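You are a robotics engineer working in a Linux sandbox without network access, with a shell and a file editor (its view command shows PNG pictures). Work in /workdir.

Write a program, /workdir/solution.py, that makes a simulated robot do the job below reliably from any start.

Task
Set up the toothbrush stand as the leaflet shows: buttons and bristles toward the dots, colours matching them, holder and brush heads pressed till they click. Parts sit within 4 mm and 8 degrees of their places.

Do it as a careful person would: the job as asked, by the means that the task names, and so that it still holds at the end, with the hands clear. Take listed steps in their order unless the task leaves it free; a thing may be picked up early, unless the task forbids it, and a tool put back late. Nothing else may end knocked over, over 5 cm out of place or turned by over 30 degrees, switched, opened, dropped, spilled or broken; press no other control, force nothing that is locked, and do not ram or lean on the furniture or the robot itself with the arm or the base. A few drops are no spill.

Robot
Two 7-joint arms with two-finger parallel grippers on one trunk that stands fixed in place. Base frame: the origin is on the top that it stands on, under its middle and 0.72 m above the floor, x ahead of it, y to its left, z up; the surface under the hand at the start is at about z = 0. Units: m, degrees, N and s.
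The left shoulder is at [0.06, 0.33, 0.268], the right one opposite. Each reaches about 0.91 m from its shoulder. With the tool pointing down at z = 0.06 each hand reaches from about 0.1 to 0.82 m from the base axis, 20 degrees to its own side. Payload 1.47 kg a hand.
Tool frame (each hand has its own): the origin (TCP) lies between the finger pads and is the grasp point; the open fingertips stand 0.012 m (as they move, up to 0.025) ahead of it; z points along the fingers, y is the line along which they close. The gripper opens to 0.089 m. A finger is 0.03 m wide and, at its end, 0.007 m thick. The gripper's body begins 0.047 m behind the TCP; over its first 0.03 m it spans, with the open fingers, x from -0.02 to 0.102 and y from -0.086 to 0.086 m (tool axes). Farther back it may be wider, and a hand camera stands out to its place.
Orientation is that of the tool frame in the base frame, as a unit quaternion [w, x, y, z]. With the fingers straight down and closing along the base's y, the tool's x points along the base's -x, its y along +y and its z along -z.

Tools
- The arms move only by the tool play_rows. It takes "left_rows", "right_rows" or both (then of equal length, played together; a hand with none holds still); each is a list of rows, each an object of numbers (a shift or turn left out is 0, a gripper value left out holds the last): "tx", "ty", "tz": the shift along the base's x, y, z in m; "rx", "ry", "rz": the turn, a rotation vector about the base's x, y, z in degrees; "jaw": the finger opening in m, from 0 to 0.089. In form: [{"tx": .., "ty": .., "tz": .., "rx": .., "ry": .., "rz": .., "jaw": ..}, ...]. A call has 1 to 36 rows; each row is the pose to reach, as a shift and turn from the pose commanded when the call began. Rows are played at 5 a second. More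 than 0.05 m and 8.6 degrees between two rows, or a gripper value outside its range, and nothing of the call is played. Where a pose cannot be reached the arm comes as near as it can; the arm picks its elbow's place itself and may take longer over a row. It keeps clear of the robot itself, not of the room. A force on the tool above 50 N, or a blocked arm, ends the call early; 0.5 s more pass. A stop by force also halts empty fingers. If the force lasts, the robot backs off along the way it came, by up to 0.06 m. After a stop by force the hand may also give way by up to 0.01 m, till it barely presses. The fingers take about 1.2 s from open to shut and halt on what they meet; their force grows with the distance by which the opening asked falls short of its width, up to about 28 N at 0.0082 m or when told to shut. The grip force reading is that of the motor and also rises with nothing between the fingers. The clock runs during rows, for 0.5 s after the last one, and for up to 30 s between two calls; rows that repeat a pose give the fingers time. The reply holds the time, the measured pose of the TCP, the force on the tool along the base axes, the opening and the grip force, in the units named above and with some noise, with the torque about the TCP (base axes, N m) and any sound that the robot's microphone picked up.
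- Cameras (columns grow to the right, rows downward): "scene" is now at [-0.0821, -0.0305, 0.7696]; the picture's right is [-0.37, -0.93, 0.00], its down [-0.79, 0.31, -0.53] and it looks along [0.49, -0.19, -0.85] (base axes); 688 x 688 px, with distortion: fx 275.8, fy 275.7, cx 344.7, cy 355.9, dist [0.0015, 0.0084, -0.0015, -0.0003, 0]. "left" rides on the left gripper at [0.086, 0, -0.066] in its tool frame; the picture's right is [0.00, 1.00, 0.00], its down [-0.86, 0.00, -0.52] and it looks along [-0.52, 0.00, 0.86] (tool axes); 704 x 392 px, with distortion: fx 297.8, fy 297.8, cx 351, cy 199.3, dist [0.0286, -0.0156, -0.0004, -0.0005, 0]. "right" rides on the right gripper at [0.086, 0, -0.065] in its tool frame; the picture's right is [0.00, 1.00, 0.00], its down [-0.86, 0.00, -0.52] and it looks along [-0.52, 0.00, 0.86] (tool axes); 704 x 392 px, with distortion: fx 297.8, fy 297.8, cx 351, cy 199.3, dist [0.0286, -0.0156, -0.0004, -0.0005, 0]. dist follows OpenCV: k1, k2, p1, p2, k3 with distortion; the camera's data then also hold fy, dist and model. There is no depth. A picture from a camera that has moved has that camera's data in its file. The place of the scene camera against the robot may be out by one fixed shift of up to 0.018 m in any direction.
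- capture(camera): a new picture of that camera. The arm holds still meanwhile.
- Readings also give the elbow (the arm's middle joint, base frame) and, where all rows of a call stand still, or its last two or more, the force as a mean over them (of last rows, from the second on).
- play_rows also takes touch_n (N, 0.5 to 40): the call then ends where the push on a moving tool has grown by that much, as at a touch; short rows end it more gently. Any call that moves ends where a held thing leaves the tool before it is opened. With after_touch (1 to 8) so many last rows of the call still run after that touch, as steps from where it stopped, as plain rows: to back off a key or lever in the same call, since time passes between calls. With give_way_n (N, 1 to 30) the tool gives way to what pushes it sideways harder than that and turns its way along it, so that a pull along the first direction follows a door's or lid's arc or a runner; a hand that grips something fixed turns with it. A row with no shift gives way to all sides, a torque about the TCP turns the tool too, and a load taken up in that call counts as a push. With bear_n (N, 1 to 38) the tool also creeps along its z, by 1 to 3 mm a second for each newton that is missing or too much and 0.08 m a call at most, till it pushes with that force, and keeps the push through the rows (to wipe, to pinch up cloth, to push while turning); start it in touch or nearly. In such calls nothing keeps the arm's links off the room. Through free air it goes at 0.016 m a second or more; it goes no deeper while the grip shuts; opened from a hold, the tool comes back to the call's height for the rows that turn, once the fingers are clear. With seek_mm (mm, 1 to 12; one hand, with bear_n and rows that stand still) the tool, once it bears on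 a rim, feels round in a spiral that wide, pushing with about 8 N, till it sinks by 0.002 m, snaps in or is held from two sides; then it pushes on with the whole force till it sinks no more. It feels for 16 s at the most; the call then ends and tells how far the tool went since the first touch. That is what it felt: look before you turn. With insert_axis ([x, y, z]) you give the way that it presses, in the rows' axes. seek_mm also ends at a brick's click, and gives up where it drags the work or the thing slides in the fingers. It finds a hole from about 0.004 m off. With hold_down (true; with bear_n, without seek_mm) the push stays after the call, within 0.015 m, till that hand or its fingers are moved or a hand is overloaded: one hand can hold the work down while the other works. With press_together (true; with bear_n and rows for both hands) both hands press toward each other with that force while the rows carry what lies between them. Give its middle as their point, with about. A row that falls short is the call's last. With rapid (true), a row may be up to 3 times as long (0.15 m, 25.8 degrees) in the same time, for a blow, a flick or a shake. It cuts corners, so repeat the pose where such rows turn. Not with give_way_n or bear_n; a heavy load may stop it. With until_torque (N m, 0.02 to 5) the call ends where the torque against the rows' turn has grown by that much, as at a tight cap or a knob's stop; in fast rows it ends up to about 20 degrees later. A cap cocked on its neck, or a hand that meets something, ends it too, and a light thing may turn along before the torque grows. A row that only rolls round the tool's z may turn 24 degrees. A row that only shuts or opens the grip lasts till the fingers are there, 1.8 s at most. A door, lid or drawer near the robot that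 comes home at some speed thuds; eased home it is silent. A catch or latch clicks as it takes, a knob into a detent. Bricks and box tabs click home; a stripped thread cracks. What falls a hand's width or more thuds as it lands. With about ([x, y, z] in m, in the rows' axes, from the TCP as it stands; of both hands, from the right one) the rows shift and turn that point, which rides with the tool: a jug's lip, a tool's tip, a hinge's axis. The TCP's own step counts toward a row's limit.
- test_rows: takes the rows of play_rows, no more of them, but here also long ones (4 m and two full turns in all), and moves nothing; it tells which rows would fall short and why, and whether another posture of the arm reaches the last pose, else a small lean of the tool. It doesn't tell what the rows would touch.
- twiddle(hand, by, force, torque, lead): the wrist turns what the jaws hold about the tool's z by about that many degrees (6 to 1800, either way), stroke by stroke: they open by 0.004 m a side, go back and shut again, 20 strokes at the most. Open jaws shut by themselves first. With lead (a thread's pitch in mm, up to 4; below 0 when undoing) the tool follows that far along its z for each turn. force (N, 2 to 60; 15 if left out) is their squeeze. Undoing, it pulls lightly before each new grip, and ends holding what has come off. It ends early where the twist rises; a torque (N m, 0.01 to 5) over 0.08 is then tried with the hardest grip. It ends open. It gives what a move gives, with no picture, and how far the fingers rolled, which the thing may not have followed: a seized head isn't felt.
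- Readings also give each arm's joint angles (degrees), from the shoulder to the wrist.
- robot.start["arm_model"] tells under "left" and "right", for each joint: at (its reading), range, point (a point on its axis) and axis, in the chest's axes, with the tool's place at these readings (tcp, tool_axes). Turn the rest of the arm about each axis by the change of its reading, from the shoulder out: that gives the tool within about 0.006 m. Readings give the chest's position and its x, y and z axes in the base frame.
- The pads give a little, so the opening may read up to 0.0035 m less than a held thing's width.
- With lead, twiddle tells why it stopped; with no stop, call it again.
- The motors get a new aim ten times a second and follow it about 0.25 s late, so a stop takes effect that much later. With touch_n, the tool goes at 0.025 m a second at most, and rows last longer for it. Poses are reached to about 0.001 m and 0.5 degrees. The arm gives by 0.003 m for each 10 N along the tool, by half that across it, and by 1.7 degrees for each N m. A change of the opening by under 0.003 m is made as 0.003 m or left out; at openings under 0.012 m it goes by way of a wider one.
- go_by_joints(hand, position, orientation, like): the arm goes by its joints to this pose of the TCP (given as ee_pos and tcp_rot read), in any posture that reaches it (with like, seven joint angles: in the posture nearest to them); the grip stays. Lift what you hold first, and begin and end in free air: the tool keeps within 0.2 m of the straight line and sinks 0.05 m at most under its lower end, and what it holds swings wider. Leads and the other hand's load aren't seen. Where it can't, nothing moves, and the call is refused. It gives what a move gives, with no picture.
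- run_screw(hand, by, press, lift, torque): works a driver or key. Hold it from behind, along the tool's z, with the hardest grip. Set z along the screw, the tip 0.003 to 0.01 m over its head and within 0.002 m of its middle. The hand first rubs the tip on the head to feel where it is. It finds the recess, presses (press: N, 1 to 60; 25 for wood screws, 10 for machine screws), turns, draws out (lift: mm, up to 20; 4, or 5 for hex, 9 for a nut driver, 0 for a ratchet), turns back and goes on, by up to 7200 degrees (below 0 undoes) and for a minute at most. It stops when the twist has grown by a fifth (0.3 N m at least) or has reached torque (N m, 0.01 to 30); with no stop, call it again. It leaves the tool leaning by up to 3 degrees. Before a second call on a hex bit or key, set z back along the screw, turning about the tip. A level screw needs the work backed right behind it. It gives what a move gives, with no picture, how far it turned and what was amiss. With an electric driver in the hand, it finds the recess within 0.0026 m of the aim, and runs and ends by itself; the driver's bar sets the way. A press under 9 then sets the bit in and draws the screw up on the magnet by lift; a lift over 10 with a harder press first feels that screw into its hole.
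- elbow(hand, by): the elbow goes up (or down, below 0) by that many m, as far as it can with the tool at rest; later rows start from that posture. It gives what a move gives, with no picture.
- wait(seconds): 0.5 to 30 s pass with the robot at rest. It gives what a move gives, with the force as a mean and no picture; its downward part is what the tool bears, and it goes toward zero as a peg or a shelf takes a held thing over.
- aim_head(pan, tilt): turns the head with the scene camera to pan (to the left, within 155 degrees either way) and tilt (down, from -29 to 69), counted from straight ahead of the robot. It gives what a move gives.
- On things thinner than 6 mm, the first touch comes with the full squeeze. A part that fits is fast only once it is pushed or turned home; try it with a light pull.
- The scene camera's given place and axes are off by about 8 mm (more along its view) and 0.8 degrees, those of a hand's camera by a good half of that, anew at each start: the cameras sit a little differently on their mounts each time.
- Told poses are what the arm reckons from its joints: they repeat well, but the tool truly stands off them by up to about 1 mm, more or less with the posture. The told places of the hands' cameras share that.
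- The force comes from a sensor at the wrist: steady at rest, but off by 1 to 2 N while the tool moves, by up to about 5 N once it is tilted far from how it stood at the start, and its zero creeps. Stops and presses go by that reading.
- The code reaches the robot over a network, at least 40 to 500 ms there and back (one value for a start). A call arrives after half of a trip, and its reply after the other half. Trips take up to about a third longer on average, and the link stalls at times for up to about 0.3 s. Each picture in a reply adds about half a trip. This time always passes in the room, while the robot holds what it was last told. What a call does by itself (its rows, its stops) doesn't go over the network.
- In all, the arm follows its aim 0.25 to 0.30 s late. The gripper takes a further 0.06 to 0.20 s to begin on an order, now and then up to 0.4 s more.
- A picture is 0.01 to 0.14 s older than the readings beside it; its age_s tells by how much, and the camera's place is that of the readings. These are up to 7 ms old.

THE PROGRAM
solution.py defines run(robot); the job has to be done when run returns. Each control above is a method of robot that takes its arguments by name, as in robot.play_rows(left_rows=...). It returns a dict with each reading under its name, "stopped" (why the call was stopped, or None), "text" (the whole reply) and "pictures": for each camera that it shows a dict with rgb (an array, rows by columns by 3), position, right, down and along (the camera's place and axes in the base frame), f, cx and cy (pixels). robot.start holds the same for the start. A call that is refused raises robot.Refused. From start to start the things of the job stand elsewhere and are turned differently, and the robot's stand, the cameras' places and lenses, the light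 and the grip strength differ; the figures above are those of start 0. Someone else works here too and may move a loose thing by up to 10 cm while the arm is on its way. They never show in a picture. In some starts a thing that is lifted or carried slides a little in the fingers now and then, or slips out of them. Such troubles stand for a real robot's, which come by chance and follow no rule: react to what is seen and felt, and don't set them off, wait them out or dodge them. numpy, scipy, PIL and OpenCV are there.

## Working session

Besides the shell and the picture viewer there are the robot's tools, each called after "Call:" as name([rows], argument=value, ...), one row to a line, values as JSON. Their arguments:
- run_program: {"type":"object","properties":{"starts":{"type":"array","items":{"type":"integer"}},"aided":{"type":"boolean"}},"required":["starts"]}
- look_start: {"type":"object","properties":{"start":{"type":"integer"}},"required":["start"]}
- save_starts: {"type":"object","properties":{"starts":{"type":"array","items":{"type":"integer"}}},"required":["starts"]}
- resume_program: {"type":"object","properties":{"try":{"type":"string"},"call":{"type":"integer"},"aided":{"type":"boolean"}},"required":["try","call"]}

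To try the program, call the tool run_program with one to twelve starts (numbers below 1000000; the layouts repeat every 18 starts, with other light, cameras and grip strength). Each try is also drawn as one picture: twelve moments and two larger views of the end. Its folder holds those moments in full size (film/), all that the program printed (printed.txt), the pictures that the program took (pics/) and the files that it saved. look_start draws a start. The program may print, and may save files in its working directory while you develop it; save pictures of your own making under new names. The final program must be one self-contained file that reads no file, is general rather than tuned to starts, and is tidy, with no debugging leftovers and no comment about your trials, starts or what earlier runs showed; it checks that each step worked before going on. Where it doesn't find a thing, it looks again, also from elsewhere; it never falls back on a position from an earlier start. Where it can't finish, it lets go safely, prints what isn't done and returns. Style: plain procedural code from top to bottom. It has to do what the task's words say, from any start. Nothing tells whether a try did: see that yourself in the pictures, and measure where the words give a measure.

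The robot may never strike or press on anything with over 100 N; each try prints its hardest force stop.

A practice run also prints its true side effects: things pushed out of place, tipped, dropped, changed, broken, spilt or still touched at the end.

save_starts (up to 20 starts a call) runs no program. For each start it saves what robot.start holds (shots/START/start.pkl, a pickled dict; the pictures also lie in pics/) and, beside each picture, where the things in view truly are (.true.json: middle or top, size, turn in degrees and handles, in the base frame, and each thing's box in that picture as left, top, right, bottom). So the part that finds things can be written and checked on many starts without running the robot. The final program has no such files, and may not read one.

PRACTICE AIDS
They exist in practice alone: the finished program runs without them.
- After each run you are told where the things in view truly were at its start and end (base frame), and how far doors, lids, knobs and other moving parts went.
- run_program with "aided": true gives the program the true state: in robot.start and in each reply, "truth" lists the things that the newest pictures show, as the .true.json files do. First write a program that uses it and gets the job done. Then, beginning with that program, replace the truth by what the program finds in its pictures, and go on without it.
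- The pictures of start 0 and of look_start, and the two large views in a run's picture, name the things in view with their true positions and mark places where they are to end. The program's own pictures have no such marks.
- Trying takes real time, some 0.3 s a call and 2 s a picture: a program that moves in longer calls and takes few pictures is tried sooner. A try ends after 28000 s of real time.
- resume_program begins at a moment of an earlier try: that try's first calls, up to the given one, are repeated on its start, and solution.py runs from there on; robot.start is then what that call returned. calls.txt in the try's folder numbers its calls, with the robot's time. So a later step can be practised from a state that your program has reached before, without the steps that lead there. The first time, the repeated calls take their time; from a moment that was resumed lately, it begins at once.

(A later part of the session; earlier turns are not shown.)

Call:
run_program(starts=[108,109,110,111,112,113,114,115,116,117,118,119], aided=false)

```text
start 108: the program ran to its end; ended at 1570 s after 922 calls; force stops 0; side effects: none; picture: runs/023_start108/film.png
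truly, at the start (base frame, m): toothbrush base middle [0.264, -0.261, 0.013], turned 45.0 degrees; toothbrush handle middle [0.425, -0.28, 0.07], turned -43.0 degrees; colour ring middle [0.128, -0.12, 0.004], turned -154.0 degrees; bristle cover middle [0.342, 0.106, 0.013], turned -66.0 degrees; toothbrush handle middle [0.418, -0.448, 0.07], turned -51.0 degrees; colour ring middle [0.075, -0.146, 0.004], turned 169.0 degrees; bristle cover middle [0.409, -0.14, 0.013], turned -44.0 degrees; toothbrush handle middle [0.64, -0.343, 0.07], turned -13.0 degrees; colour ring middle [0.173, -0.152, 0.004], turned -30.0 degrees; bristle cover middle [0.142, 0.115, 0.013], turned 174.0 degrees; toothbrush handle middle [0.608, -0.434, 0.07], turned -40.0 degrees; colour ring middle [0.356, -0.083, 0.004], turned -17.0 degrees; bristle cover middle [0.49, -0.197, 0.013], turned 122.0 degrees; tooth tumbler middle [0.5, -0.342, 0.038], turned 130.0 degrees; mint paste tube middle [0.701, -0.389, 0.056], turned -174.0 degrees; sand timer middle [0.347, -0.525, 0.038], turned 142.0 degrees
truly, at the end (base frame, m): toothbrush base middle [0.264, -0.261, 0.013], turned 45.0 degrees; toothbrush handle middle [0.305, -0.26, 0.078], turned 41.0 degrees; colour ring middle [0.223, -0.343, 0.127], turned 135.0 degrees; bristle cover middle [0.227, -0.345, 0.188], turned -135.0 degrees; toothbrush handle middle [0.264, -0.301, 0.078], turned 45.0 degrees; colour ring middle [0.265, -0.301, 0.127], turned 97.0 degrees; bristle cover middle [0.267, -0.304, 0.188], turned 46.0 degrees; toothbrush handle middle [0.224, -0.343, 0.078], turned 45.0 degrees; colour ring middle [0.305, -0.26, 0.127], turned -71.0 degrees; bristle cover middle [0.308, -0.264, 0.188], turned 45.0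 degrees; toothbrush handle middle [0.346, -0.219, 0.078], turned 46.0 degrees; colour ring middle [0.346, -0.219, 0.127], turned -42.0 degrees; bristle cover middle [0.349, -0.221, 0.188], turned -135.0 degrees; tooth tumbler middle [0.188, -0.294, 0.054], turned 165.0 degrees; mint paste tube middle [0.262, -0.219, 0.082], turned -135.0 degrees; sand timer middle [0.298, -0.184, 0.058], turned -150.0 degrees
the right hand was stopped on its way
The toothbrush stand is set up.

start 109: the program ran to its end; ended at 1415 s after 875 calls; force stops 0; side effects: none; picture: runs/023_start109/film.png
truly, at the start (base frame, m): toothbrush base middle [0.366, 0.19, 0.013], turned 44.0 degrees; toothbrush handle middle [0.27, 0.059, 0.07], turned -139.0 degrees; colour ring middle [0.643, 0.55, 0.004], turned 117.0 degrees; bristle cover middle [0.377, 0.577, 0.013], turned -36.0 degrees; toothbrush handle middle [0.201, 0.05, 0.07], turned -117.0 degrees; colour ring middle [0.494, 0.421, 0.004], turned -151.0 degrees; bristle cover middle [0.47, 0.46, 0.013], turned -129.0 degrees; toothbrush handle middle [0.169, -0.03, 0.07], turned -99.0 degrees; colour ring middle [0.662, 0.328, 0.004], turned 179.0 degrees; bristle cover middle [0.509, 0.644, 0.013], turned 129.0 degrees; toothbrush handle middle [0.11, 0.018, 0.07], turned -107.0 degrees; colour ring middle [0.616, 0.444, 0.012], turned 70.0 degrees; bristle cover middle [0.723, 0.322, 0.013], turned -82.0 degrees; tooth tumbler middle [0.313, 0.349, 0.038], turned -134.0 degrees; mint paste tube middle [0.249, -0.033, 0.056], turned 47.0 degrees; sand timer middle [0.288, -0.081, 0.038], turned 97.0 degrees
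truly, at the end (base frame, m): toothbrush base middle [0.366, 0.19, 0.013], turned 44.0 degrees; toothbrush handle middle [0.448, 0.231, 0.078], turned 43.0 degrees; colour ring middle [0.324, 0.109, 0.127], turned 51.0 degrees; bristle cover middle [0.326, 0.107, 0.188], turned -136.0 degrees; toothbrush handle middle [0.407, 0.19, 0.078], turned 43.0 degrees; colour ring middle [0.366, 0.15, 0.127], turned 149.0 degrees; bristle cover middle [0.368, 0.147, 0.188], turned -136.0 degrees; toothbrush handle middle [0.323, 0.11, 0.078], turned 43.0 degrees; colour ring middle [0.407, 0.19, 0.127], turned 163.0 degrees; bristle cover middle [0.41, 0.188, 0.188], turned 44.0 degrees; toothbrush handle middle [0.365, 0.15, 0.078], turned 42.0 degrees; colour ring middle [0.449, 0.231, 0.127], turned 50.0 degrees; bristle cover middle [0.451, 0.228, 0.188], turned -136.0 degrees; tooth tumbler middle [0.289, 0.158, 0.054], turned -178.0 degrees; mint paste tube middle [0.365, 0.231, 0.082], turned 44.0 degrees; sand timer middle [0.401, 0.266, 0.058], turned -171.0 degrees
The toothbrush stand is set up.

start 110: the program ran to its end; ended at 1262 s after 828 calls; force stops 0; side effects: none; picture: runs/023_start110/film.png
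truly, at the start (base frame, m): toothbrush base middle [0.288, 0.293, 0.013], turned 136.0 degrees; toothbrush handle middle [0.33, 0.081, 0.07], turned -111.0 degrees; colour ring middle [0.433, 0.288, 0.004], turned 136.0 degrees; bristle cover middle [0.403, 0.517, 0.013], turned -155.0 degrees; toothbrush handle middle [0.259, 0.083, 0.07], turned -143.0 degrees; colour ring middle [0.354, 0.408, 0.004], turned 87.0 degrees; bristle cover middle [0.347, 0.474, 0.013], turned 32.0 degrees; toothbrush handle middle [0.189, 0.024, 0.07], turned -117.0 degrees; colour ring middle [0.715, 0.277, 0.004], turned -146.0 degrees; bristle cover middle [0.642, 0.328, 0.013], turned 127.0 degrees; toothbrush handle middle [0.095, 0.013, 0.07], turned -119.0 degrees; colour ring middle [0.372, 0.364, 0.004], turned -176.0 degrees; bristle cover middle [0.664, 0.559, 0.013], turned 124.0 degrees; tooth tumbler middle [0.223, 0.181, 0.038], turned -68.0 degrees; mint paste tube middle [0.254, -0.045, 0.056], turned 77.0 degrees; sand timer middle [0.154, 0.086, 0.038], turned -138.0 degrees
truly, at the end (base frame, m): toothbrush base middle [0.288, 0.293, 0.013], turned 136.0 degrees; toothbrush handle middle [0.328, 0.294, 0.078], turned 136.0 degrees; colour ring middle [0.37, 0.254, 0.127], turned 122.0 degrees; bristle cover middle [0.373, 0.256, 0.188], turned 136.0 degrees; toothbrush handle middle [0.37, 0.254, 0.078], turned 136.0 degrees; colour ring middle [0.329, 0.294, 0.127], turned 66.0 degrees; bristle cover middle [0.331, 0.296, 0.188], turned -44.0 degrees; toothbrush handle middle [0.286, 0.333, 0.078], turned 136.0 degrees; colour ring middle [0.286, 0.333, 0.127], turned -134.0 degrees; bristle cover middle [0.289, 0.336, 0.188], turned 136.0 degrees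; toothbrush handle middle [0.244, 0.373, 0.078], turned 136.0 degrees; colour ring middle [0.244, 0.373, 0.127], turned -169.0 degrees; bristle cover middle [0.247, 0.376, 0.188], turned 136.0 degrees; tooth tumbler middle [0.323, 0.217, 0.054], turned -52.0 degrees; mint paste tube middle [0.246, 0.29, 0.082], turned 136.0 degrees; sand timer middle [0.211, 0.324, 0.058], turned -30.0 degrees
The toothbrush stand is set up.

start 111: the program ran to its end; ended at 1837 s after 1173 calls; force stops 0; side effects: pressed on partition with the arm or base; picture: runs/023_start111/film.png
truly, at the start (base frame, m): toothbrush base middle [0.345, -0.308, 0.013], turned 136.0 degrees; toothbrush handle middle [0.162, -0.212, 0.07], turned 118.0 degrees; colour ring middle [0.505, -0.231, 0.004], turned 66.0 degrees; bristle cover middle [0.629, -0.632, 0.013], turned -25.0 degrees; toothbrush handle middle [0.219, -0.159, 0.07], turned 138.0 degrees; colour ring middle [0.488, -0.185, 0.004], turned -19.0 degrees; toothbrush handle middle [0.125, -0.028, 0.07], turned 129.0 degrees; colour ring middle [0.383, -0.181, 0.004], turned -67.0 degrees; bristle cover middle [0.596, -0.279, 0.013], turned 75.0 degrees; toothbrush handle middle [0.139, 0.042, 0.07], turned 98.0 degrees; colour ring middle [0.665, -0.598, 0.004], turned -154.0 degrees; bristle cover middle [0.622, -0.359, 0.013], turned 90.0 degrees; tooth tumbler middle [0.29, -0.017, 0.038], turned 111.0 degrees; mint paste tube middle [0.033, -0.129, 0.056], turned 68.0 degrees; sand timer middle [-0.093, -0.127, 0.038], turned 105.0 degrees; toothbrush head middle [0.533, -0.648, 0.042], turned 132.0 degrees
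truly, at the end (base frame, m): toothbrush base middle [0.345, -0.308, 0.013], turned 136.0 degrees; toothbrush handle middle [0.302, -0.228, 0.078], turned 136.0 degrees; colour ring middle [0.428, -0.347, 0.127], turned 53.0 degrees; bristle cover middle [0.43, -0.345, 0.188], turned -43.0 degrees; toothbrush handle middle [0.428, -0.348, 0.078], turned 136.0 degrees; bristle cover middle [0.389, -0.305, 0.188], turned 137.0 degrees; toothbrush handle middle [0.386, -0.308, 0.078], turned 137.0 degrees; bristle cover middle [0.347, -0.265, 0.188], turned 137.0 degrees; toothbrush handle middle [0.344, -0.268, 0.078], turned 135.0 degrees; bristle cover middle [0.305, -0.225, 0.188], turned 137.0 degrees; tooth tumbler middle [0.38, -0.384, 0.054], turned 51.0 degrees; mint paste tube middle [0.303, -0.311, 0.082], turned -44.0 degrees; sand timer middle [0.267, -0.277, 0.058], turned 164.0 degrees; toothbrush head middle [0.345, -0.267, 0.165], turned 137.0 degrees; toothbrush head middle [0.387, -0.306, 0.165], turned 137.0 degrees; toothbrush head middle [0.303, -0.227, 0.165], turned 137.0 degrees
the left hand was stopped on its way
the right hand was stopped on its way
the right hand was stopped on its way
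the fingers did not get down to the red cover
The toothbrush stand is set up.

start 112: the program ran to its end; ended at 1133 s after 728 calls; force stops 0; side effects: none; picture: runs/023_start112/film.png
truly, at the start (base frame, m): toothbrush base middle [0.287, 0.344, 0.013], turned -45.0 degrees; toothbrush handle middle [0.286, 0.171, 0.07], turned -123.0 degrees; colour ring middle [0.358, 0.562, 0.004], turned -120.0 degrees; bristle cover middle [0.637, 0.594, 0.013], turned 62.0 degrees; toothbrush handle middle [0.279, 0.084, 0.07], turned -131.0 degrees; colour ring middle [0.479, 0.558, 0.004], turned 54.0 degrees; bristle cover middle [0.379, 0.481, 0.013], turned 158.0 degrees; toothbrush handle middle [0.207, 0.068, 0.07], turned -150.0 degrees; colour ring middle [0.408, 0.38, 0.004], turned -25.0 degrees; bristle cover middle [0.727, 0.285, 0.013], turned 127.0 degrees; toothbrush handle middle [0.095, -0.023, 0.07], turned -162.0 degrees; colour ring middle [0.339, 0.458, 0.004], turned -39.0 degrees; bristle cover middle [0.675, 0.361, 0.013], turned -82.0 degrees; tooth tumbler middle [0.434, 0.191, 0.038], turned 88.0 degrees; mint paste tube middle [0.242, 0.119, 0.056], turned 36.0 degrees; sand timer middle [0.135, 0.231, 0.038], turned 42.0 degrees
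truly, at the end (base frame, m): toothbrush base middle [0.288, 0.344, 0.013], turned -45.0 degrees; toothbrush handle middle [0.288, 0.304, 0.078], turned -49.0 degrees; colour ring middle [0.207, 0.386, 0.127], turned -134.0 degrees; bristle cover middle [0.205, 0.384, 0.188], turned 135.0 degrees; toothbrush handle middle [0.248, 0.345, 0.078], turned -48.0 degrees; colour ring middle [0.248, 0.345, 0.127], turned 35.0 degrees; bristle cover middle [0.245, 0.343, 0.188], turned 135.0 degrees; toothbrush handle middle [0.329, 0.262, 0.078], turned -48.0 degrees; colour ring middle [0.288, 0.304, 0.127], turned -37.0 degrees; bristle cover middle [0.286, 0.302, 0.188], turned 135.0 degrees; toothbrush handle middle [0.207, 0.386, 0.078], turned -50.0 degrees; colour ring middle [0.329, 0.262, 0.127], turned -81.0 degrees; bristle cover middle [0.326, 0.26, 0.188], turned -45.0 degrees; tooth tumbler middle [0.255, 0.421, 0.054], turned 127.0 degrees; mint paste tube middle [0.329, 0.346, 0.082], turned 134.0 degrees; sand timer middle [0.365, 0.31, 0.058], turned 98.0 degrees
The toothbrush stand is set up.

start 113: the program ran to its end; ended at 1315 s after 843 calls; force stops 0; side effects: none; picture: runs/023_start113/film.png
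truly, at the start (base frame, m): toothbrush base middle [0.367, -0.283, 0.013], turned 137.0 degrees; toothbrush handle middle [0.478, -0.422, 0.07], turned -28.0 degrees; colour ring middle [0.36, 0.093, 0.004], turned -16.0 degrees; bristle cover middle [0.092, -0.25, 0.013], turned 166.0 degrees; toothbrush handle middle [0.434, -0.452, 0.07], turned -41.0 degrees; colour ring middle [0.09, 0.05, 0.004], turned 90.0 degrees; bristle cover middle [0.084, -0.109, 0.013], turned 123.0 degrees; toothbrush handle middle [0.546, -0.379, 0.07], turned -61.0 degrees; colour ring middle [0.29, -0.022, 0.004], turned 152.0 degrees; bristle cover middle [0.323, -0.38, 0.013], turned -93.0 degrees; toothbrush handle middle [0.581, -0.521, 0.07], turned -76.0 degrees; colour ring middle [0.218, -0.288, 0.004], turned 61.0 degrees; bristle cover middle [0.256, 0.035, 0.013], turned -75.0 degrees; tooth tumbler middle [0.794, -0.422, 0.038], turned -153.0 degrees; mint paste tube middle [0.691, -0.376, 0.056], turned 90.0 degrees; sand timer middle [0.44, -0.207, 0.038], turned 159.0 degrees
truly, at the end (base frame, m): toothbrush base middle [0.367, -0.283, 0.013], turned 137.0 degrees; toothbrush handle middle [0.45, -0.321, 0.078], turned 138.0 degrees; colour ring middle [0.449, -0.322, 0.127], turned -79.0 degrees; bristle cover middle [0.452, -0.318, 0.188], turned -43.0 degrees; toothbrush handle middle [0.407, -0.282, 0.078], turned 137.0 degrees; colour ring middle [0.407, -0.282, 0.127], turned 10.0 degrees; bristle cover middle [0.41, -0.279, 0.188], turned 137.0 degrees; toothbrush handle middle [0.365, -0.243, 0.078], turned 137.0 degrees; colour ring middle [0.364, -0.243, 0.127], turned 112.0 degrees; bristle cover middle [0.368, -0.239, 0.188], turned -42.0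 degrees; toothbrush handle middle [0.322, -0.203, 0.078], turned 136.0 degrees; colour ring middle [0.323, -0.203, 0.127], turned 147.0 degrees; bristle cover middle [0.325, -0.2, 0.188], turned -42.0 degrees; tooth tumbler middle [0.403, -0.358, 0.054], turned -151.0 degrees; mint paste tube middle [0.326, -0.286, 0.082], turned 136.0 degrees; sand timer middle [0.288, -0.252, 0.058], turned 155.0 degrees
The toothbrush stand is set up.

start 114: the program ran to its end; ended at 1115 s after 749 calls; force stops 0; side effects: none; picture: runs/023_start114/film.png
truly, at the start (base frame, m): toothbrush base middle [0.382, 0.255, 0.013], turned -127.0 degrees; toothbrush handle middle [0.238, 0.148, 0.07], turned -97.0 degrees; colour ring middle [0.549, 0.426, 0.012], turned 38.0 degrees; bristle cover middle [0.426, 0.508, 0.013], turned 36.0 degrees; toothbrush handle middle [0.242, 0.066, 0.07], turned -135.0 degrees; colour ring middle [0.612, 0.617, 0.004], turned -100.0 degrees; bristle cover middle [0.517, 0.511, 0.013], turned -32.0 degrees; toothbrush handle middle [0.184, -0.024, 0.07], turned -100.0 degrees; colour ring middle [0.777, 0.389, 0.004], turned -96.0 degrees; bristle cover middle [0.51, 0.71, 0.013], turned 59.0 degrees; toothbrush handle middle [0.139, -0.056, 0.07], turned -143.0 degrees; colour ring middle [0.509, 0.209, 0.004], turned 36.0 degrees; bristle cover middle [0.395, 0.433, 0.013], turned 4.0 degrees; tooth tumbler middle [0.281, -0.045, 0.038], turned 63.0 degrees; mint paste tube middle [0.183, 0.272, 0.056], turned 102.0 degrees; sand timer middle [0.274, 0.358, 0.038], turned 152.0 degrees
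truly, at the end (base frame, m): toothbrush base middle [0.382, 0.255, 0.013], turned -127.0 degrees; toothbrush handle middle [0.343, 0.249, 0.078], turned -129.0 degrees; colour ring middle [0.413, 0.341, 0.127], turned 29.0 degrees; bristle cover middle [0.411, 0.343, 0.188], turned 52.0 degrees; toothbrush handle middle [0.413, 0.341, 0.078], turned -127.0 degrees; colour ring middle [0.379, 0.295, 0.127], turned -136.0 degrees; bristle cover middle [0.376, 0.297, 0.188], turned -128.0 degrees; toothbrush handle middle [0.307, 0.203, 0.078], turned -129.0 degrees; colour ring middle [0.343, 0.249, 0.127], turned -112.0 degrees; bristle cover middle [0.341, 0.251, 0.188], turned 52.0 degrees; toothbrush handle middle [0.378, 0.295, 0.078], turned -127.0 degrees; colour ring middle [0.307, 0.202, 0.127], turned 22.0 degrees; bristle cover middle [0.305, 0.205, 0.188], turned -128.0 degrees; tooth tumbler middle [0.455, 0.298, 0.054], turned 117.0 degrees; mint paste tube middle [0.39, 0.214, 0.082], turned -128.0 degrees; sand timer middle [0.36, 0.174, 0.058], turned 123.0 degrees
the red ring is not where it was
The toothbrush stand is set up.

start 115: the program ran to its end; ended at 1371 s after 903 calls; force stops 0; side effects: none; picture: runs/023_start115/film.png
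truly, at the start (base frame, m): toothbrush base middle [0.371, 0.265, 0.013], turned -135.0 degrees; toothbrush handle middle [0.168, 0.165, 0.07], turned -114.0 degrees; colour ring middle [0.437, 0.564, 0.004], turned 149.0 degrees; bristle cover middle [0.684, 0.308, 0.013], turned 25.0 degrees; toothbrush handle middle [0.259, 0.048, 0.07], turned -112.0 degrees; colour ring middle [0.712, 0.432, 0.004], turned 117.0 degrees; bristle cover middle [0.394, 0.548, 0.013], turned 151.0 degrees; toothbrush handle middle [0.233, 0.13, 0.07], turned -129.0 degrees; colour ring middle [0.206, 0.308, 0.004], turned -158.0 degrees; bristle cover middle [0.727, 0.382, 0.013], turned -112.0 degrees; toothbrush handle middle [0.155, 0.079, 0.07], turned -121.0 degrees; colour ring middle [0.774, 0.484, 0.004], turned 23.0 degrees; bristle cover middle [0.399, 0.128, 0.013], turned -41.0 degrees; tooth tumbler middle [0.226, -0.08, 0.038], turned -41.0 degrees; mint paste tube middle [0.095, 0.231, 0.056], turned -174.0 degrees; sand timer middle [0.3, -0.031, 0.038], turned 77.0 degrees
truly, at the end (base frame, m): toothbrush base middle [0.371, 0.265, 0.013], turned -135.0 degrees; toothbrush handle middle [0.29, 0.223, 0.078], turned -136.0 degrees; colour ring middle [0.413, 0.346, 0.127], turned 115.0 degrees; bristle cover middle [0.412, 0.349, 0.188], turned -135.0 degrees; toothbrush handle middle [0.372, 0.306, 0.078], turned -134.0 degrees; colour ring middle [0.372, 0.306, 0.127], turned 104.0 degrees; bristle cover middle [0.37, 0.308, 0.188], turned 45.0 degrees; toothbrush handle middle [0.413, 0.347, 0.078], turned -136.0 degrees; colour ring middle [0.331, 0.265, 0.127], turned -176.0 degrees; bristle cover middle [0.33, 0.267, 0.188], turned -135.0 degrees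; toothbrush handle middle [0.331, 0.265, 0.078], turned -137.0 degrees; colour ring middle [0.29, 0.223, 0.127], turned -11.0 degrees; bristle cover middle [0.288, 0.226, 0.188], turned -135.0 degrees; tooth tumbler middle [0.449, 0.298, 0.054], turned 20.0 degrees; mint paste tube middle [0.374, 0.223, 0.082], turned 44.0 degrees; sand timer middle [0.339, 0.188, 0.058], turned 99.0 degrees
The toothbrush stand is set up.

start 116: the program ran to its end; ended at 1654 s after 1034 calls; force stops 1, the hardest at 51 N; side effects: none; picture: runs/023_start116/film.png
truly, at the start (base frame, m): toothbrush base middle [0.346, -0.31, 0.013], turned -147.0 degrees; toothbrush handle middle [0.573, -0.291, 0.07], turned -66.0 degrees; colour ring middle [0.149, -0.241, 0.004], turned -90.0 degrees; bristle cover middle [-0.032, -0.246, 0.013], turned -6.0 degrees; toothbrush handle middle [0.616, -0.349, 0.07], turned -76.0 degrees; colour ring middle [0.294, -0.159, 0.004], turned 89.0 degrees; bristle cover middle [0.342, 0.044, 0.013], turned -108.0 degrees; toothbrush handle middle [0.558, -0.419, 0.07], turned -50.0 degrees; colour ring middle [0.272, 0.166, 0.004], turned 41.0 degrees; bristle cover middle [0.061, -0.093, 0.013], turned 49.0 degrees; toothbrush handle middle [0.624, -0.527, 0.07], turned -26.0 degrees; colour ring middle [-0.041, -0.162, 0.004], turned 36.0 degrees; bristle cover middle [0.186, -0.183, 0.013], turned 29.0 degrees; tooth tumbler middle [0.714, -0.468, 0.038], turned -73.0 degrees; mint paste tube middle [0.38, -0.497, 0.056], turned 177.0 degrees; sand timer middle [0.443, -0.583, 0.038], turned -161.0 degrees
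truly, at the end (base frame, m): toothbrush base middle [0.346, -0.31, 0.013], turned -147.0 degrees; toothbrush handle middle [0.355, -0.271, 0.078], turned -143.0 degrees; colour ring middle [0.404, -0.24, 0.127], turned -101.0 degrees; bristle cover middle [0.401, -0.236, 0.188], turned -147.0 degrees; toothbrush handle middle [0.404, -0.239, 0.078], turned -147.0 degrees; colour ring middle [0.356, -0.271, 0.127], turned 38.0 degrees; bristle cover middle [0.354, -0.268, 0.188], turned -148.0 degrees; toothbrush handle middle [0.258, -0.334, 0.078], turned -147.0 degrees; colour ring middle [0.307, -0.302, 0.127], turned -17.0 degrees; bristle cover middle [0.305, -0.3, 0.188], turned 33.0 degrees; toothbrush handle middle [0.306, -0.302, 0.078], turned -148.0 degrees; colour ring middle [0.259, -0.334, 0.127], turned -5.0 degrees; bristle cover middle [0.257, -0.331, 0.188], turned 33.0 degrees; tooth tumbler middle [0.429, -0.293, 0.054], turned -65.0 degrees; mint paste tube middle [0.339, -0.352, 0.082], turned -148.0 degrees; sand timer middle [0.298, -0.379, 0.058], turned -134.0 degrees
the holder is not where it was
the holder doesn't click
Not done: yellow ring

start 117: the program ran to its end; ended at 1195 s after 752 calls; force stops 0; side effects: none; picture: runs/023_start117/film.png
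truly, at the start (base frame, m): toothbrush base middle [0.388, 0.254, 0.013], turned -135.0 degrees; toothbrush handle middle [0.29, 0.075, 0.07], turned -147.0 degrees; colour ring middle [0.717, 0.407, 0.004], turned -125.0 degrees; bristle cover middle [0.704, 0.513, 0.013], turned 169.0 degrees; toothbrush handle middle [0.232, 0.117, 0.07], turned -133.0 degrees; colour ring middle [0.644, 0.38, 0.004], turned -36.0 degrees; bristle cover middle [0.489, 0.54, 0.013], turned -103.0 degrees; toothbrush handle middle [0.278, -0.028, 0.07], turned -153.0 degrees; colour ring middle [0.272, 0.507, 0.004], turned -126.0 degrees; bristle cover middle [0.301, 0.42, 0.013], turned -37.0 degrees; toothbrush handle middle [0.073, 0.035, 0.07], turned -165.0 degrees; colour ring middle [0.557, 0.623, 0.004], turned -88.0 degrees; bristle cover middle [0.379, 0.592, 0.013], turned -156.0 degrees; tooth tumbler middle [0.162, 0.144, 0.038], turned -76.0 degrees; mint paste tube middle [0.201, -0.032, 0.056], turned 122.0 degrees; sand timer middle [0.198, 0.271, 0.038], turned -48.0 degrees
truly, at the end (base frame, m): toothbrush base middle [0.388, 0.254, 0.013], turned -135.0 degrees; toothbrush handle middle [0.43, 0.335, 0.078], turned -135.0 degrees; colour ring middle [0.43, 0.335, 0.127], turned -127.0 degrees; bristle cover middle [0.428, 0.338, 0.188], turned -135.0 degrees; toothbrush handle middle [0.348, 0.253, 0.078], turned -135.0 degrees; colour ring middle [0.389, 0.294, 0.127], turned -39.0 degrees; bristle cover middle [0.386, 0.297, 0.188], turned -135.0 degrees; toothbrush handle middle [0.389, 0.294, 0.078], turned -135.0 degrees; colour ring middle [0.349, 0.253, 0.127], turned -173.0 degrees; bristle cover middle [0.345, 0.255, 0.188], turned -135.0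 degrees; toothbrush handle middle [0.307, 0.212, 0.078], turned -135.0 degrees; colour ring middle [0.307, 0.212, 0.127], turned -150.0 degrees; bristle cover middle [0.305, 0.214, 0.188], turned -135.0 degrees; tooth tumbler middle [0.466, 0.287, 0.054], turned -15.0 degrees; mint paste tube middle [0.391, 0.211, 0.082], turned -135.0 degrees; sand timer middle [0.356, 0.176, 0.058], turned -59.0 degrees
the holder is not where it was
The toothbrush stand is set up.

start 118: the program ran to its end; ended at 1342 s after 907 calls; force stops 0; side effects: none; picture: runs/023_start118/film.png
truly, at the start (base frame, m): toothbrush base middle [0.385, 0.278, 0.013], turned -134.0 degrees; toothbrush handle middle [0.355, 0.078, 0.07], turned -125.0 degrees; colour ring middle [0.718, 0.317, 0.004], turned -175.0 degrees; bristle cover middle [0.508, 0.238, 0.013], turned -161.0 degrees; toothbrush handle middle [0.274, 0.126, 0.07], turned -148.0 degrees; colour ring middle [0.353, 0.429, 0.004], turned -119.0 degrees; bristle cover middle [0.321, 0.371, 0.013], turned -5.0 degrees; toothbrush handle middle [0.272, -0.045, 0.07], turned -153.0 degrees; colour ring middle [0.634, 0.344, 0.004], turned 0.0 degrees; bristle cover middle [0.524, 0.551, 0.013], turned 150.0 degrees; toothbrush handle middle [0.098, 0.033, 0.07], turned -126.0 degrees; colour ring middle [0.546, 0.452, 0.012], turned -90.0 degrees; bristle cover middle [0.214, 0.263, 0.013], turned 94.0 degrees; mint paste tube middle [0.223, 0.073, 0.056], turned 24.0 degrees; toothbrush head middle [0.673, 0.491, 0.042], turned -145.0 degrees; toothbrush head middle [0.628, 0.459, 0.042], turned -145.0 degrees
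truly, at the end (base frame, m): toothbrush base middle [0.385, 0.278, 0.013], turned -134.0 degrees; toothbrush handle middle [0.386, 0.318, 0.078], turned -134.0 degrees; colour ring middle [0.427, 0.359, 0.127], turned 177.0 degrees; bristle cover middle [0.425, 0.362, 0.188], turned 46.0 degrees; toothbrush handle middle [0.305, 0.235, 0.078], turned -135.0 degrees; colour ring middle [0.386, 0.318, 0.127], turned -140.0 degrees; bristle cover middle [0.384, 0.32, 0.188], turned -134.0 degrees; toothbrush handle middle [0.427, 0.359, 0.078], turned -135.0 degrees; colour ring middle [0.345, 0.277, 0.127], turned -12.0 degrees; bristle cover middle [0.344, 0.279, 0.188], turned 46.0 degrees; toothbrush handle middle [0.346, 0.276, 0.078], turned -135.0 degrees; colour ring middle [0.305, 0.236, 0.127], turned -104.0 degrees; bristle cover middle [0.302, 0.237, 0.188], turned 46.0 degrees; tooth tumbler middle [0.463, 0.311, 0.054], turned 112.0 degrees; mint paste tube middle [0.388, 0.236, 0.082], turned 45.0 degrees; sand timer middle [0.354, 0.2, 0.058], turned 39.0 degrees
the fingers did not get down to the timer
the fingers did not get down to the timer
the fingers did not get down to the timer
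The toothbrush stand is set up.

start 119: the program ran to its end; ended at 1160 s after 736 calls; force stops 0; side effects: none; picture: runs/023_start119/film.png
truly, at the start (base frame, m): toothbrush base middle [0.328, 0.395, 0.013], turned -47.0 degrees; toothbrush handle middle [0.397, 0.137, 0.07], turned -162.0 degrees; colour ring middle [0.753, 0.363, 0.004], turned -49.0 degrees; bristle cover middle [0.706, 0.31, 0.013], turned -161.0 degrees; toothbrush handle middle [0.305, 0.154, 0.07], turned -156.0 degrees; colour ring middle [0.487, 0.658, 0.004], turned -149.0 degrees; bristle cover middle [0.437, 0.202, 0.013], turned 112.0 degrees; toothbrush handle middle [0.207, 0.044, 0.07], turned -130.0 degrees; colour ring middle [0.36, 0.534, 0.004], turned 112.0 degrees; bristle cover middle [0.497, 0.461, 0.013], turned 161.0 degrees; toothbrush handle middle [0.27, 0.01, 0.07], turned -169.0 degrees; colour ring middle [0.512, 0.292, 0.004], turned 88.0 degrees; bristle cover middle [0.534, 0.521, 0.013], turned 163.0 degrees; tooth tumbler middle [0.287, 0.253, 0.038], turned -69.0 degrees; mint paste tube middle [0.147, -0.03, 0.056], turned 52.0 degrees; sand timer middle [0.168, 0.263, 0.038], turned 149.0 degrees
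truly, at the end (base frame, m): toothbrush base middle [0.328, 0.395, 0.013], turned -47.0 degrees; toothbrush handle middle [0.367, 0.312, 0.078], turned -47.0 degrees; colour ring middle [0.248, 0.439, 0.127], turned -17.0 degrees; bristle cover middle [0.246, 0.436, 0.188], turned 134.0 degrees; toothbrush handle middle [0.328, 0.354, 0.078], turned -46.0 degrees; colour ring middle [0.288, 0.396, 0.127], turned -174.0 degrees; bristle cover middle [0.286, 0.394, 0.188], turned 134.0 degrees; toothbrush handle middle [0.248, 0.438, 0.078], turned -45.0 degrees; colour ring middle [0.327, 0.354, 0.127], turned 81.0 degrees; bristle cover middle [0.326, 0.351, 0.188], turned 134.0 degrees; toothbrush handle middle [0.288, 0.396, 0.078], turned -46.0 degrees; colour ring middle [0.368, 0.312, 0.127], turned 88.0 degrees; bristle cover middle [0.365, 0.309, 0.188], turned 133.0 degrees; tooth tumbler middle [0.297, 0.473, 0.054], turned -26.0 degrees; mint paste tube middle [0.369, 0.396, 0.082], turned 133.0 degrees; sand timer middle [0.404, 0.36, 0.058], turned -171.0 degrees
The toothbrush stand is set up.
```

```bash
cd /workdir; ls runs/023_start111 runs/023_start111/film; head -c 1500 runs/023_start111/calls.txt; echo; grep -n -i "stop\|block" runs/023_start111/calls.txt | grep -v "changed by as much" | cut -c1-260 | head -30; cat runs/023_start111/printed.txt
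```

```text
runs/023_start111:
calls.txt
film
film.png
pics
printed.txt
solution.py

runs/023_start111/film:
00_0s.png
01_51s.png
02_98s.png
03_174s.png
04_273s.png
05_440s.png
06_673s.png
07_834s.png
08_1029s.png
09_1267s.png
10_1563s.png
11_1837s.png
1 0.2 s test_rows
2 0.3 s test_rows
3 6.0 s play_rows
4 7.2 s go_by_joints
5 8.9 s play_rows
6 9.1 s test_rows
7 11.0 s play_rows
8 13.2 s go_by_joints
9 15.1 s play_rows
10 15.3 s capture
11 15.5 s test_rows
12 18.4 s play_rows
13 19.5 s go_by_joints
14 21.4 s play_rows
15 21.6 s capture
16 21.9 s test_rows
17 25.4 s play_rows
18 27.3 s play_rows
19 27.5 s capture
20 27.8 s test_rows
21 31.1 s play_rows
22 32.5 s go_by_joints
23 34.4 s play_rows
24 34.6 s capture
25 34.9 s test_rows
26 38.8 s play_rows
27 40.0 s go_by_joints
28 41.9 s play_rows
29 42.1 s capture
30 42.4 s test_rows
31 44.9 s play_rows
32 46.2 s go_by_joints
33 47.7 s play_rows
34 48.9 s go_by_joints
35 50.8 s play_rows
36 51.0 s capture
37 51.3 s test_rows
38 54.4 s play_rows
39 55.3 s go_by_joints
40 57.2 s play_rows
41 57.4 s capture
42 57.6 s test_rows
43 60.5 s play_rows
44 62.1 s go_by_joints
45 64.0 s play_rows
46 64.2 s capture
47 66.1 s test_rows
48 66.3 s test_rows
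49 69.0 s play_rows
50 70.7 s play_rows
51 70.9 s test_rows
52 73.6 s play_rows
53 75.2 s go_by_joints
54 77.2 s play_rows
55 78.6 s go_by_joints
56 80.6 s play_rows
57 80.7 s capture
58 81.0 s test_rows
59 84.3 s play_rows
60 86.2 s play_rows
61 86.4 s capture
62 86.7 s test_rows
63 89.2 s play_rows
64 90.4 s go_by_joints
65 92.2 s play_rows
66 92.3 s capture
67 92.6 s test_rows
68 92.8 s test_rows
69 95.5 s play_rows
70 96.8 s go_by_joints
71 98.5 s play_rows
72 99.7 s go_by_joints
73 101.6 s play_rows
74 101.8 s test_rows
75 104.6 s pl
the left hand was stopped on its way
the right hand was stopped on its way
the right hand was stopped on its way
the fingers did not get down to the red cover
The toothbrush stand is set up.
```

View /workdir/runs/023_start111/film.png

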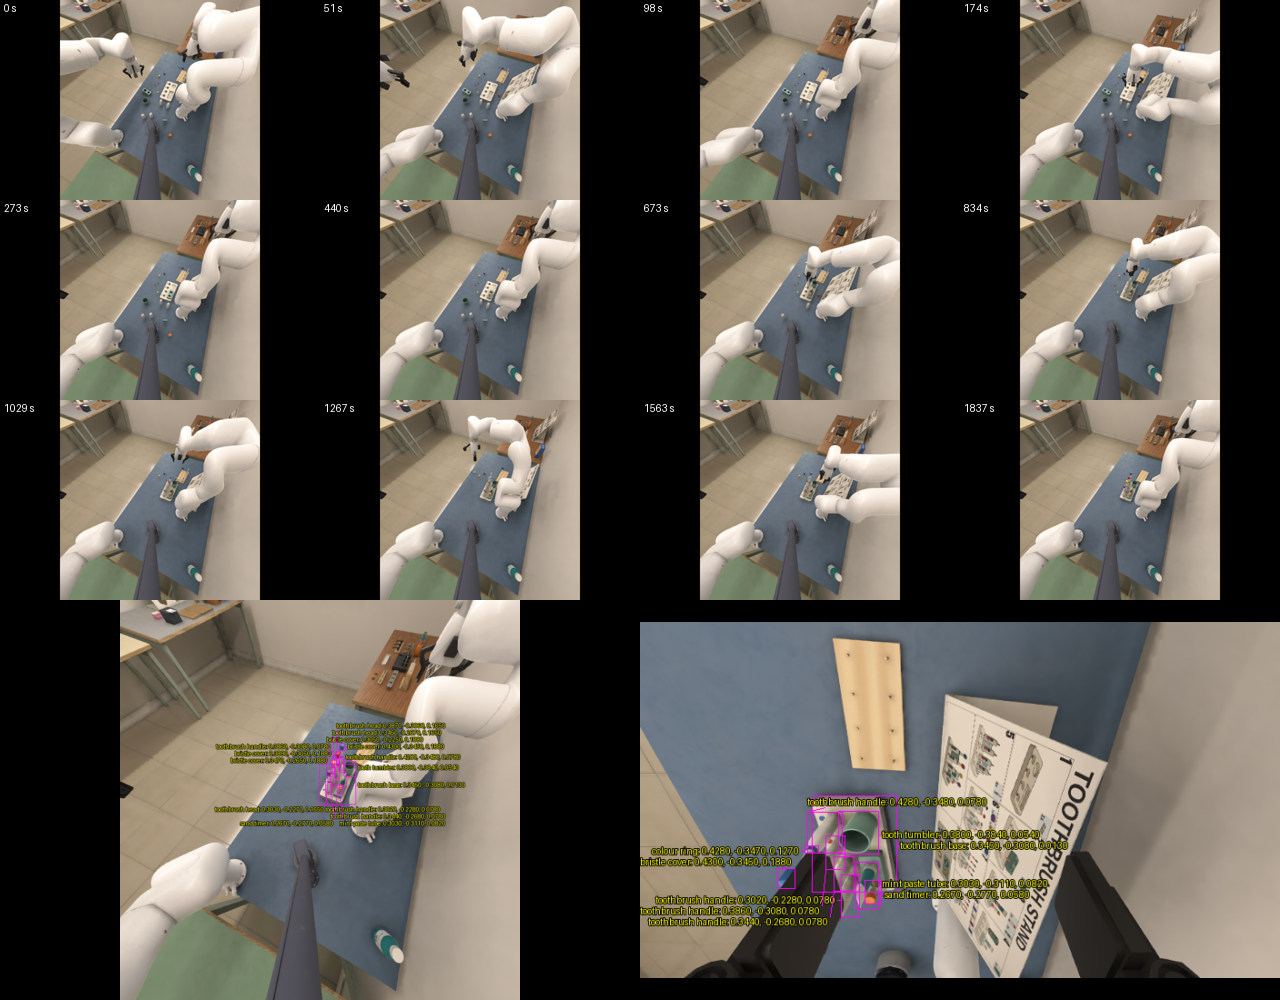

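```bash
cd /workdir; grep -h "leant" runs/0*/log.txt | cut -c1-330 | head -8; ls runs/023_start111/pics | head -8; ls runs/023_start111/pics | wc -l; cat runs/023_start111/pics/$(ls runs/023_start111/pics | grep json | sed -n 20p); echo; grep -h "WALL" runs/0*_start{21,57,75,93,33,51,69}/log.txt; grep -h "blocked" runs/02*/log.txt | cut -c1-300
```

```text
t57.0 right [ 0.2268 -0.5285  0.4199] yt[-90.   0.] off 0.8 0.5 F[0.2, 0.0, 0.5] jaw 0.0889 0.0 q[ 22 -55 -32 116 -28 113 -99] stopped in row 14 (right hand): the arm was blocked (forearm on something outside); the commanded pose is now the measured one [('the right forearm leant on something, up to 60 N', ''), ('hardest press o
[454 865s]   l n26  [338.1 115.1  71. ] F [-0.5, -0.7, -1.2] jaw 34.1/0.0 [109 -53 -95 177  19 -30 -87] stopped in row 25 (left hand): the arm was blocked (forearm on something outside); the commanded pose is now the measured one {'the left forearm leant on something, up to 175 N': '', 'hardest press of base, trunk or arm so far
[455 866s]   l n2  [337.1 114.8  71.5] F [-0.7, 0.2, -1.7] jaw 48.0/0.2   {'the left forearm leant on something, up to 19 N': '', 'hardest press of base, trunk or arm so far': '172 N', 'stops so far': 1}
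[79 214s]   r n27  [ -93.8 -129.5  111.6] F [-0.4, -0.2, -0.1] jaw 36.0/0.0 [ 147  -37  -23  168  -18   48 -122]  {'the right upper arm leant on something, up to 9 N': ''}
[87 233s]   r n28  [ 247.3 -262.4  236.7] F [-1.2, 0.3, 0.3] jaw 22.8/23.9 [ 64 -70 -29 157 -27  91 -46]  {'the right upper arm leant on something, up to 22 N': ''}
[105 270s]   r n19  [  33.7 -129.   148.9] F [-0.2, 0.5, -0.3] jaw 24.8/0.0 [ 87 -57  11 172  10  65  21]  {'the right upper arm leant on something, up to 19 N': ''}
[216 510s]   r n10  [ 192.5 -200.5  213.6] F [-0.7, 0.4, 0.3] jaw 38.0/0.1  stopped in row 3 (right hand): the arm was blocked (upper arm on something outside); the commanded pose is now the measured one {'the right upper arm leant on something, up to 67 N': '', 'hardest press of base, trunk or arm so far': '67 N', 'stops so far
[239 558s]   r n17  [ 302.1 -229.7  232.9] F [-0.4, 0.4, -1.1] jaw 23.8/24.3 [100 -78 -47 147 -48 102 -61] stopped in row 13 (right hand): the arm was blocked (forearm on something outside); the commanded pose is now the measured one {'the right forearm leant on something, up to 58 N': '', 'hardest press of base, trunk or arm so
000_left.json
000_left.png
000_right.json
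000_right.png
000_scene.json
000_scene.png
012_right.json
012_right.png
294
{"position": [0.2415, -0.3176, 0.1482], "right": [0.986, 0.1667, -0.0001], "down": [0.1577, -0.9324, 0.3252], "along": [0.0542, -0.3207, -0.9456], "f": 297.8, "cx": 351.0, "cy": 199.3, "fy": 297.8, "dist": [0.0286, -0.0156, -0.0004, -0.0005, 0], "model": "radial", "age_s": 0.091}
[46 61s] WALL -135 [746, 277]
[44 66s] WALL -135 [746, 276]
[45 60s] WALL -135 [746, 277]
[45 71s] WALL -135 [746, 277]
[47 58s] WALL 45 [289, 754]
[47 67s] WALL 45 [289, 755]
[45 59s] WALL 45 [289, 754]
[871 1327s]   l n13  [126.8 129.7 203.2] F [-3.2, -1.5, 3.3] jaw 30.1/0.1 [102 -67 -26 164 -24  78   9] stopped in row 1 (left hand): the arm was blocked (forearm on something outside); the commanded pose is now the measured one {'the left forearm leant on something, up to 730 N': ''}
[941 1892s]   r n9 {'touch_n': 5} [ 341.3 -626.8   34.3] F [0.5, 0.2, -0.8] jaw 24.8/0.0  stopped in row 8 (right hand): the arm was blocked (forearm on something outside); the commanded pose is now the measured one {'the right forearm leant on something, up to 55 N': ''}
[558 895s]   r n10 {'touch_n': 5} [ 541.2 -401.6   58.6] F [0.4, 1.3, 0.5] jaw 42.8/0.1  stopped in row 8 (right hand): the arm was blocked (forearm on something outside); the commanded pose is now the measured one {'the right forearm leant on something, up to 55 N': ''}
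[236 347s]   l n9  [ 103.6 -140.6  206.5] F [-0.1, 1.3, 0.0] jaw 50.8/0.1 [ 72   2  13 118   0  60 -80] stopped in row 1 (left hand): the arm was blocked (hand on the other arm); the commanded pose is now the measured one 
```

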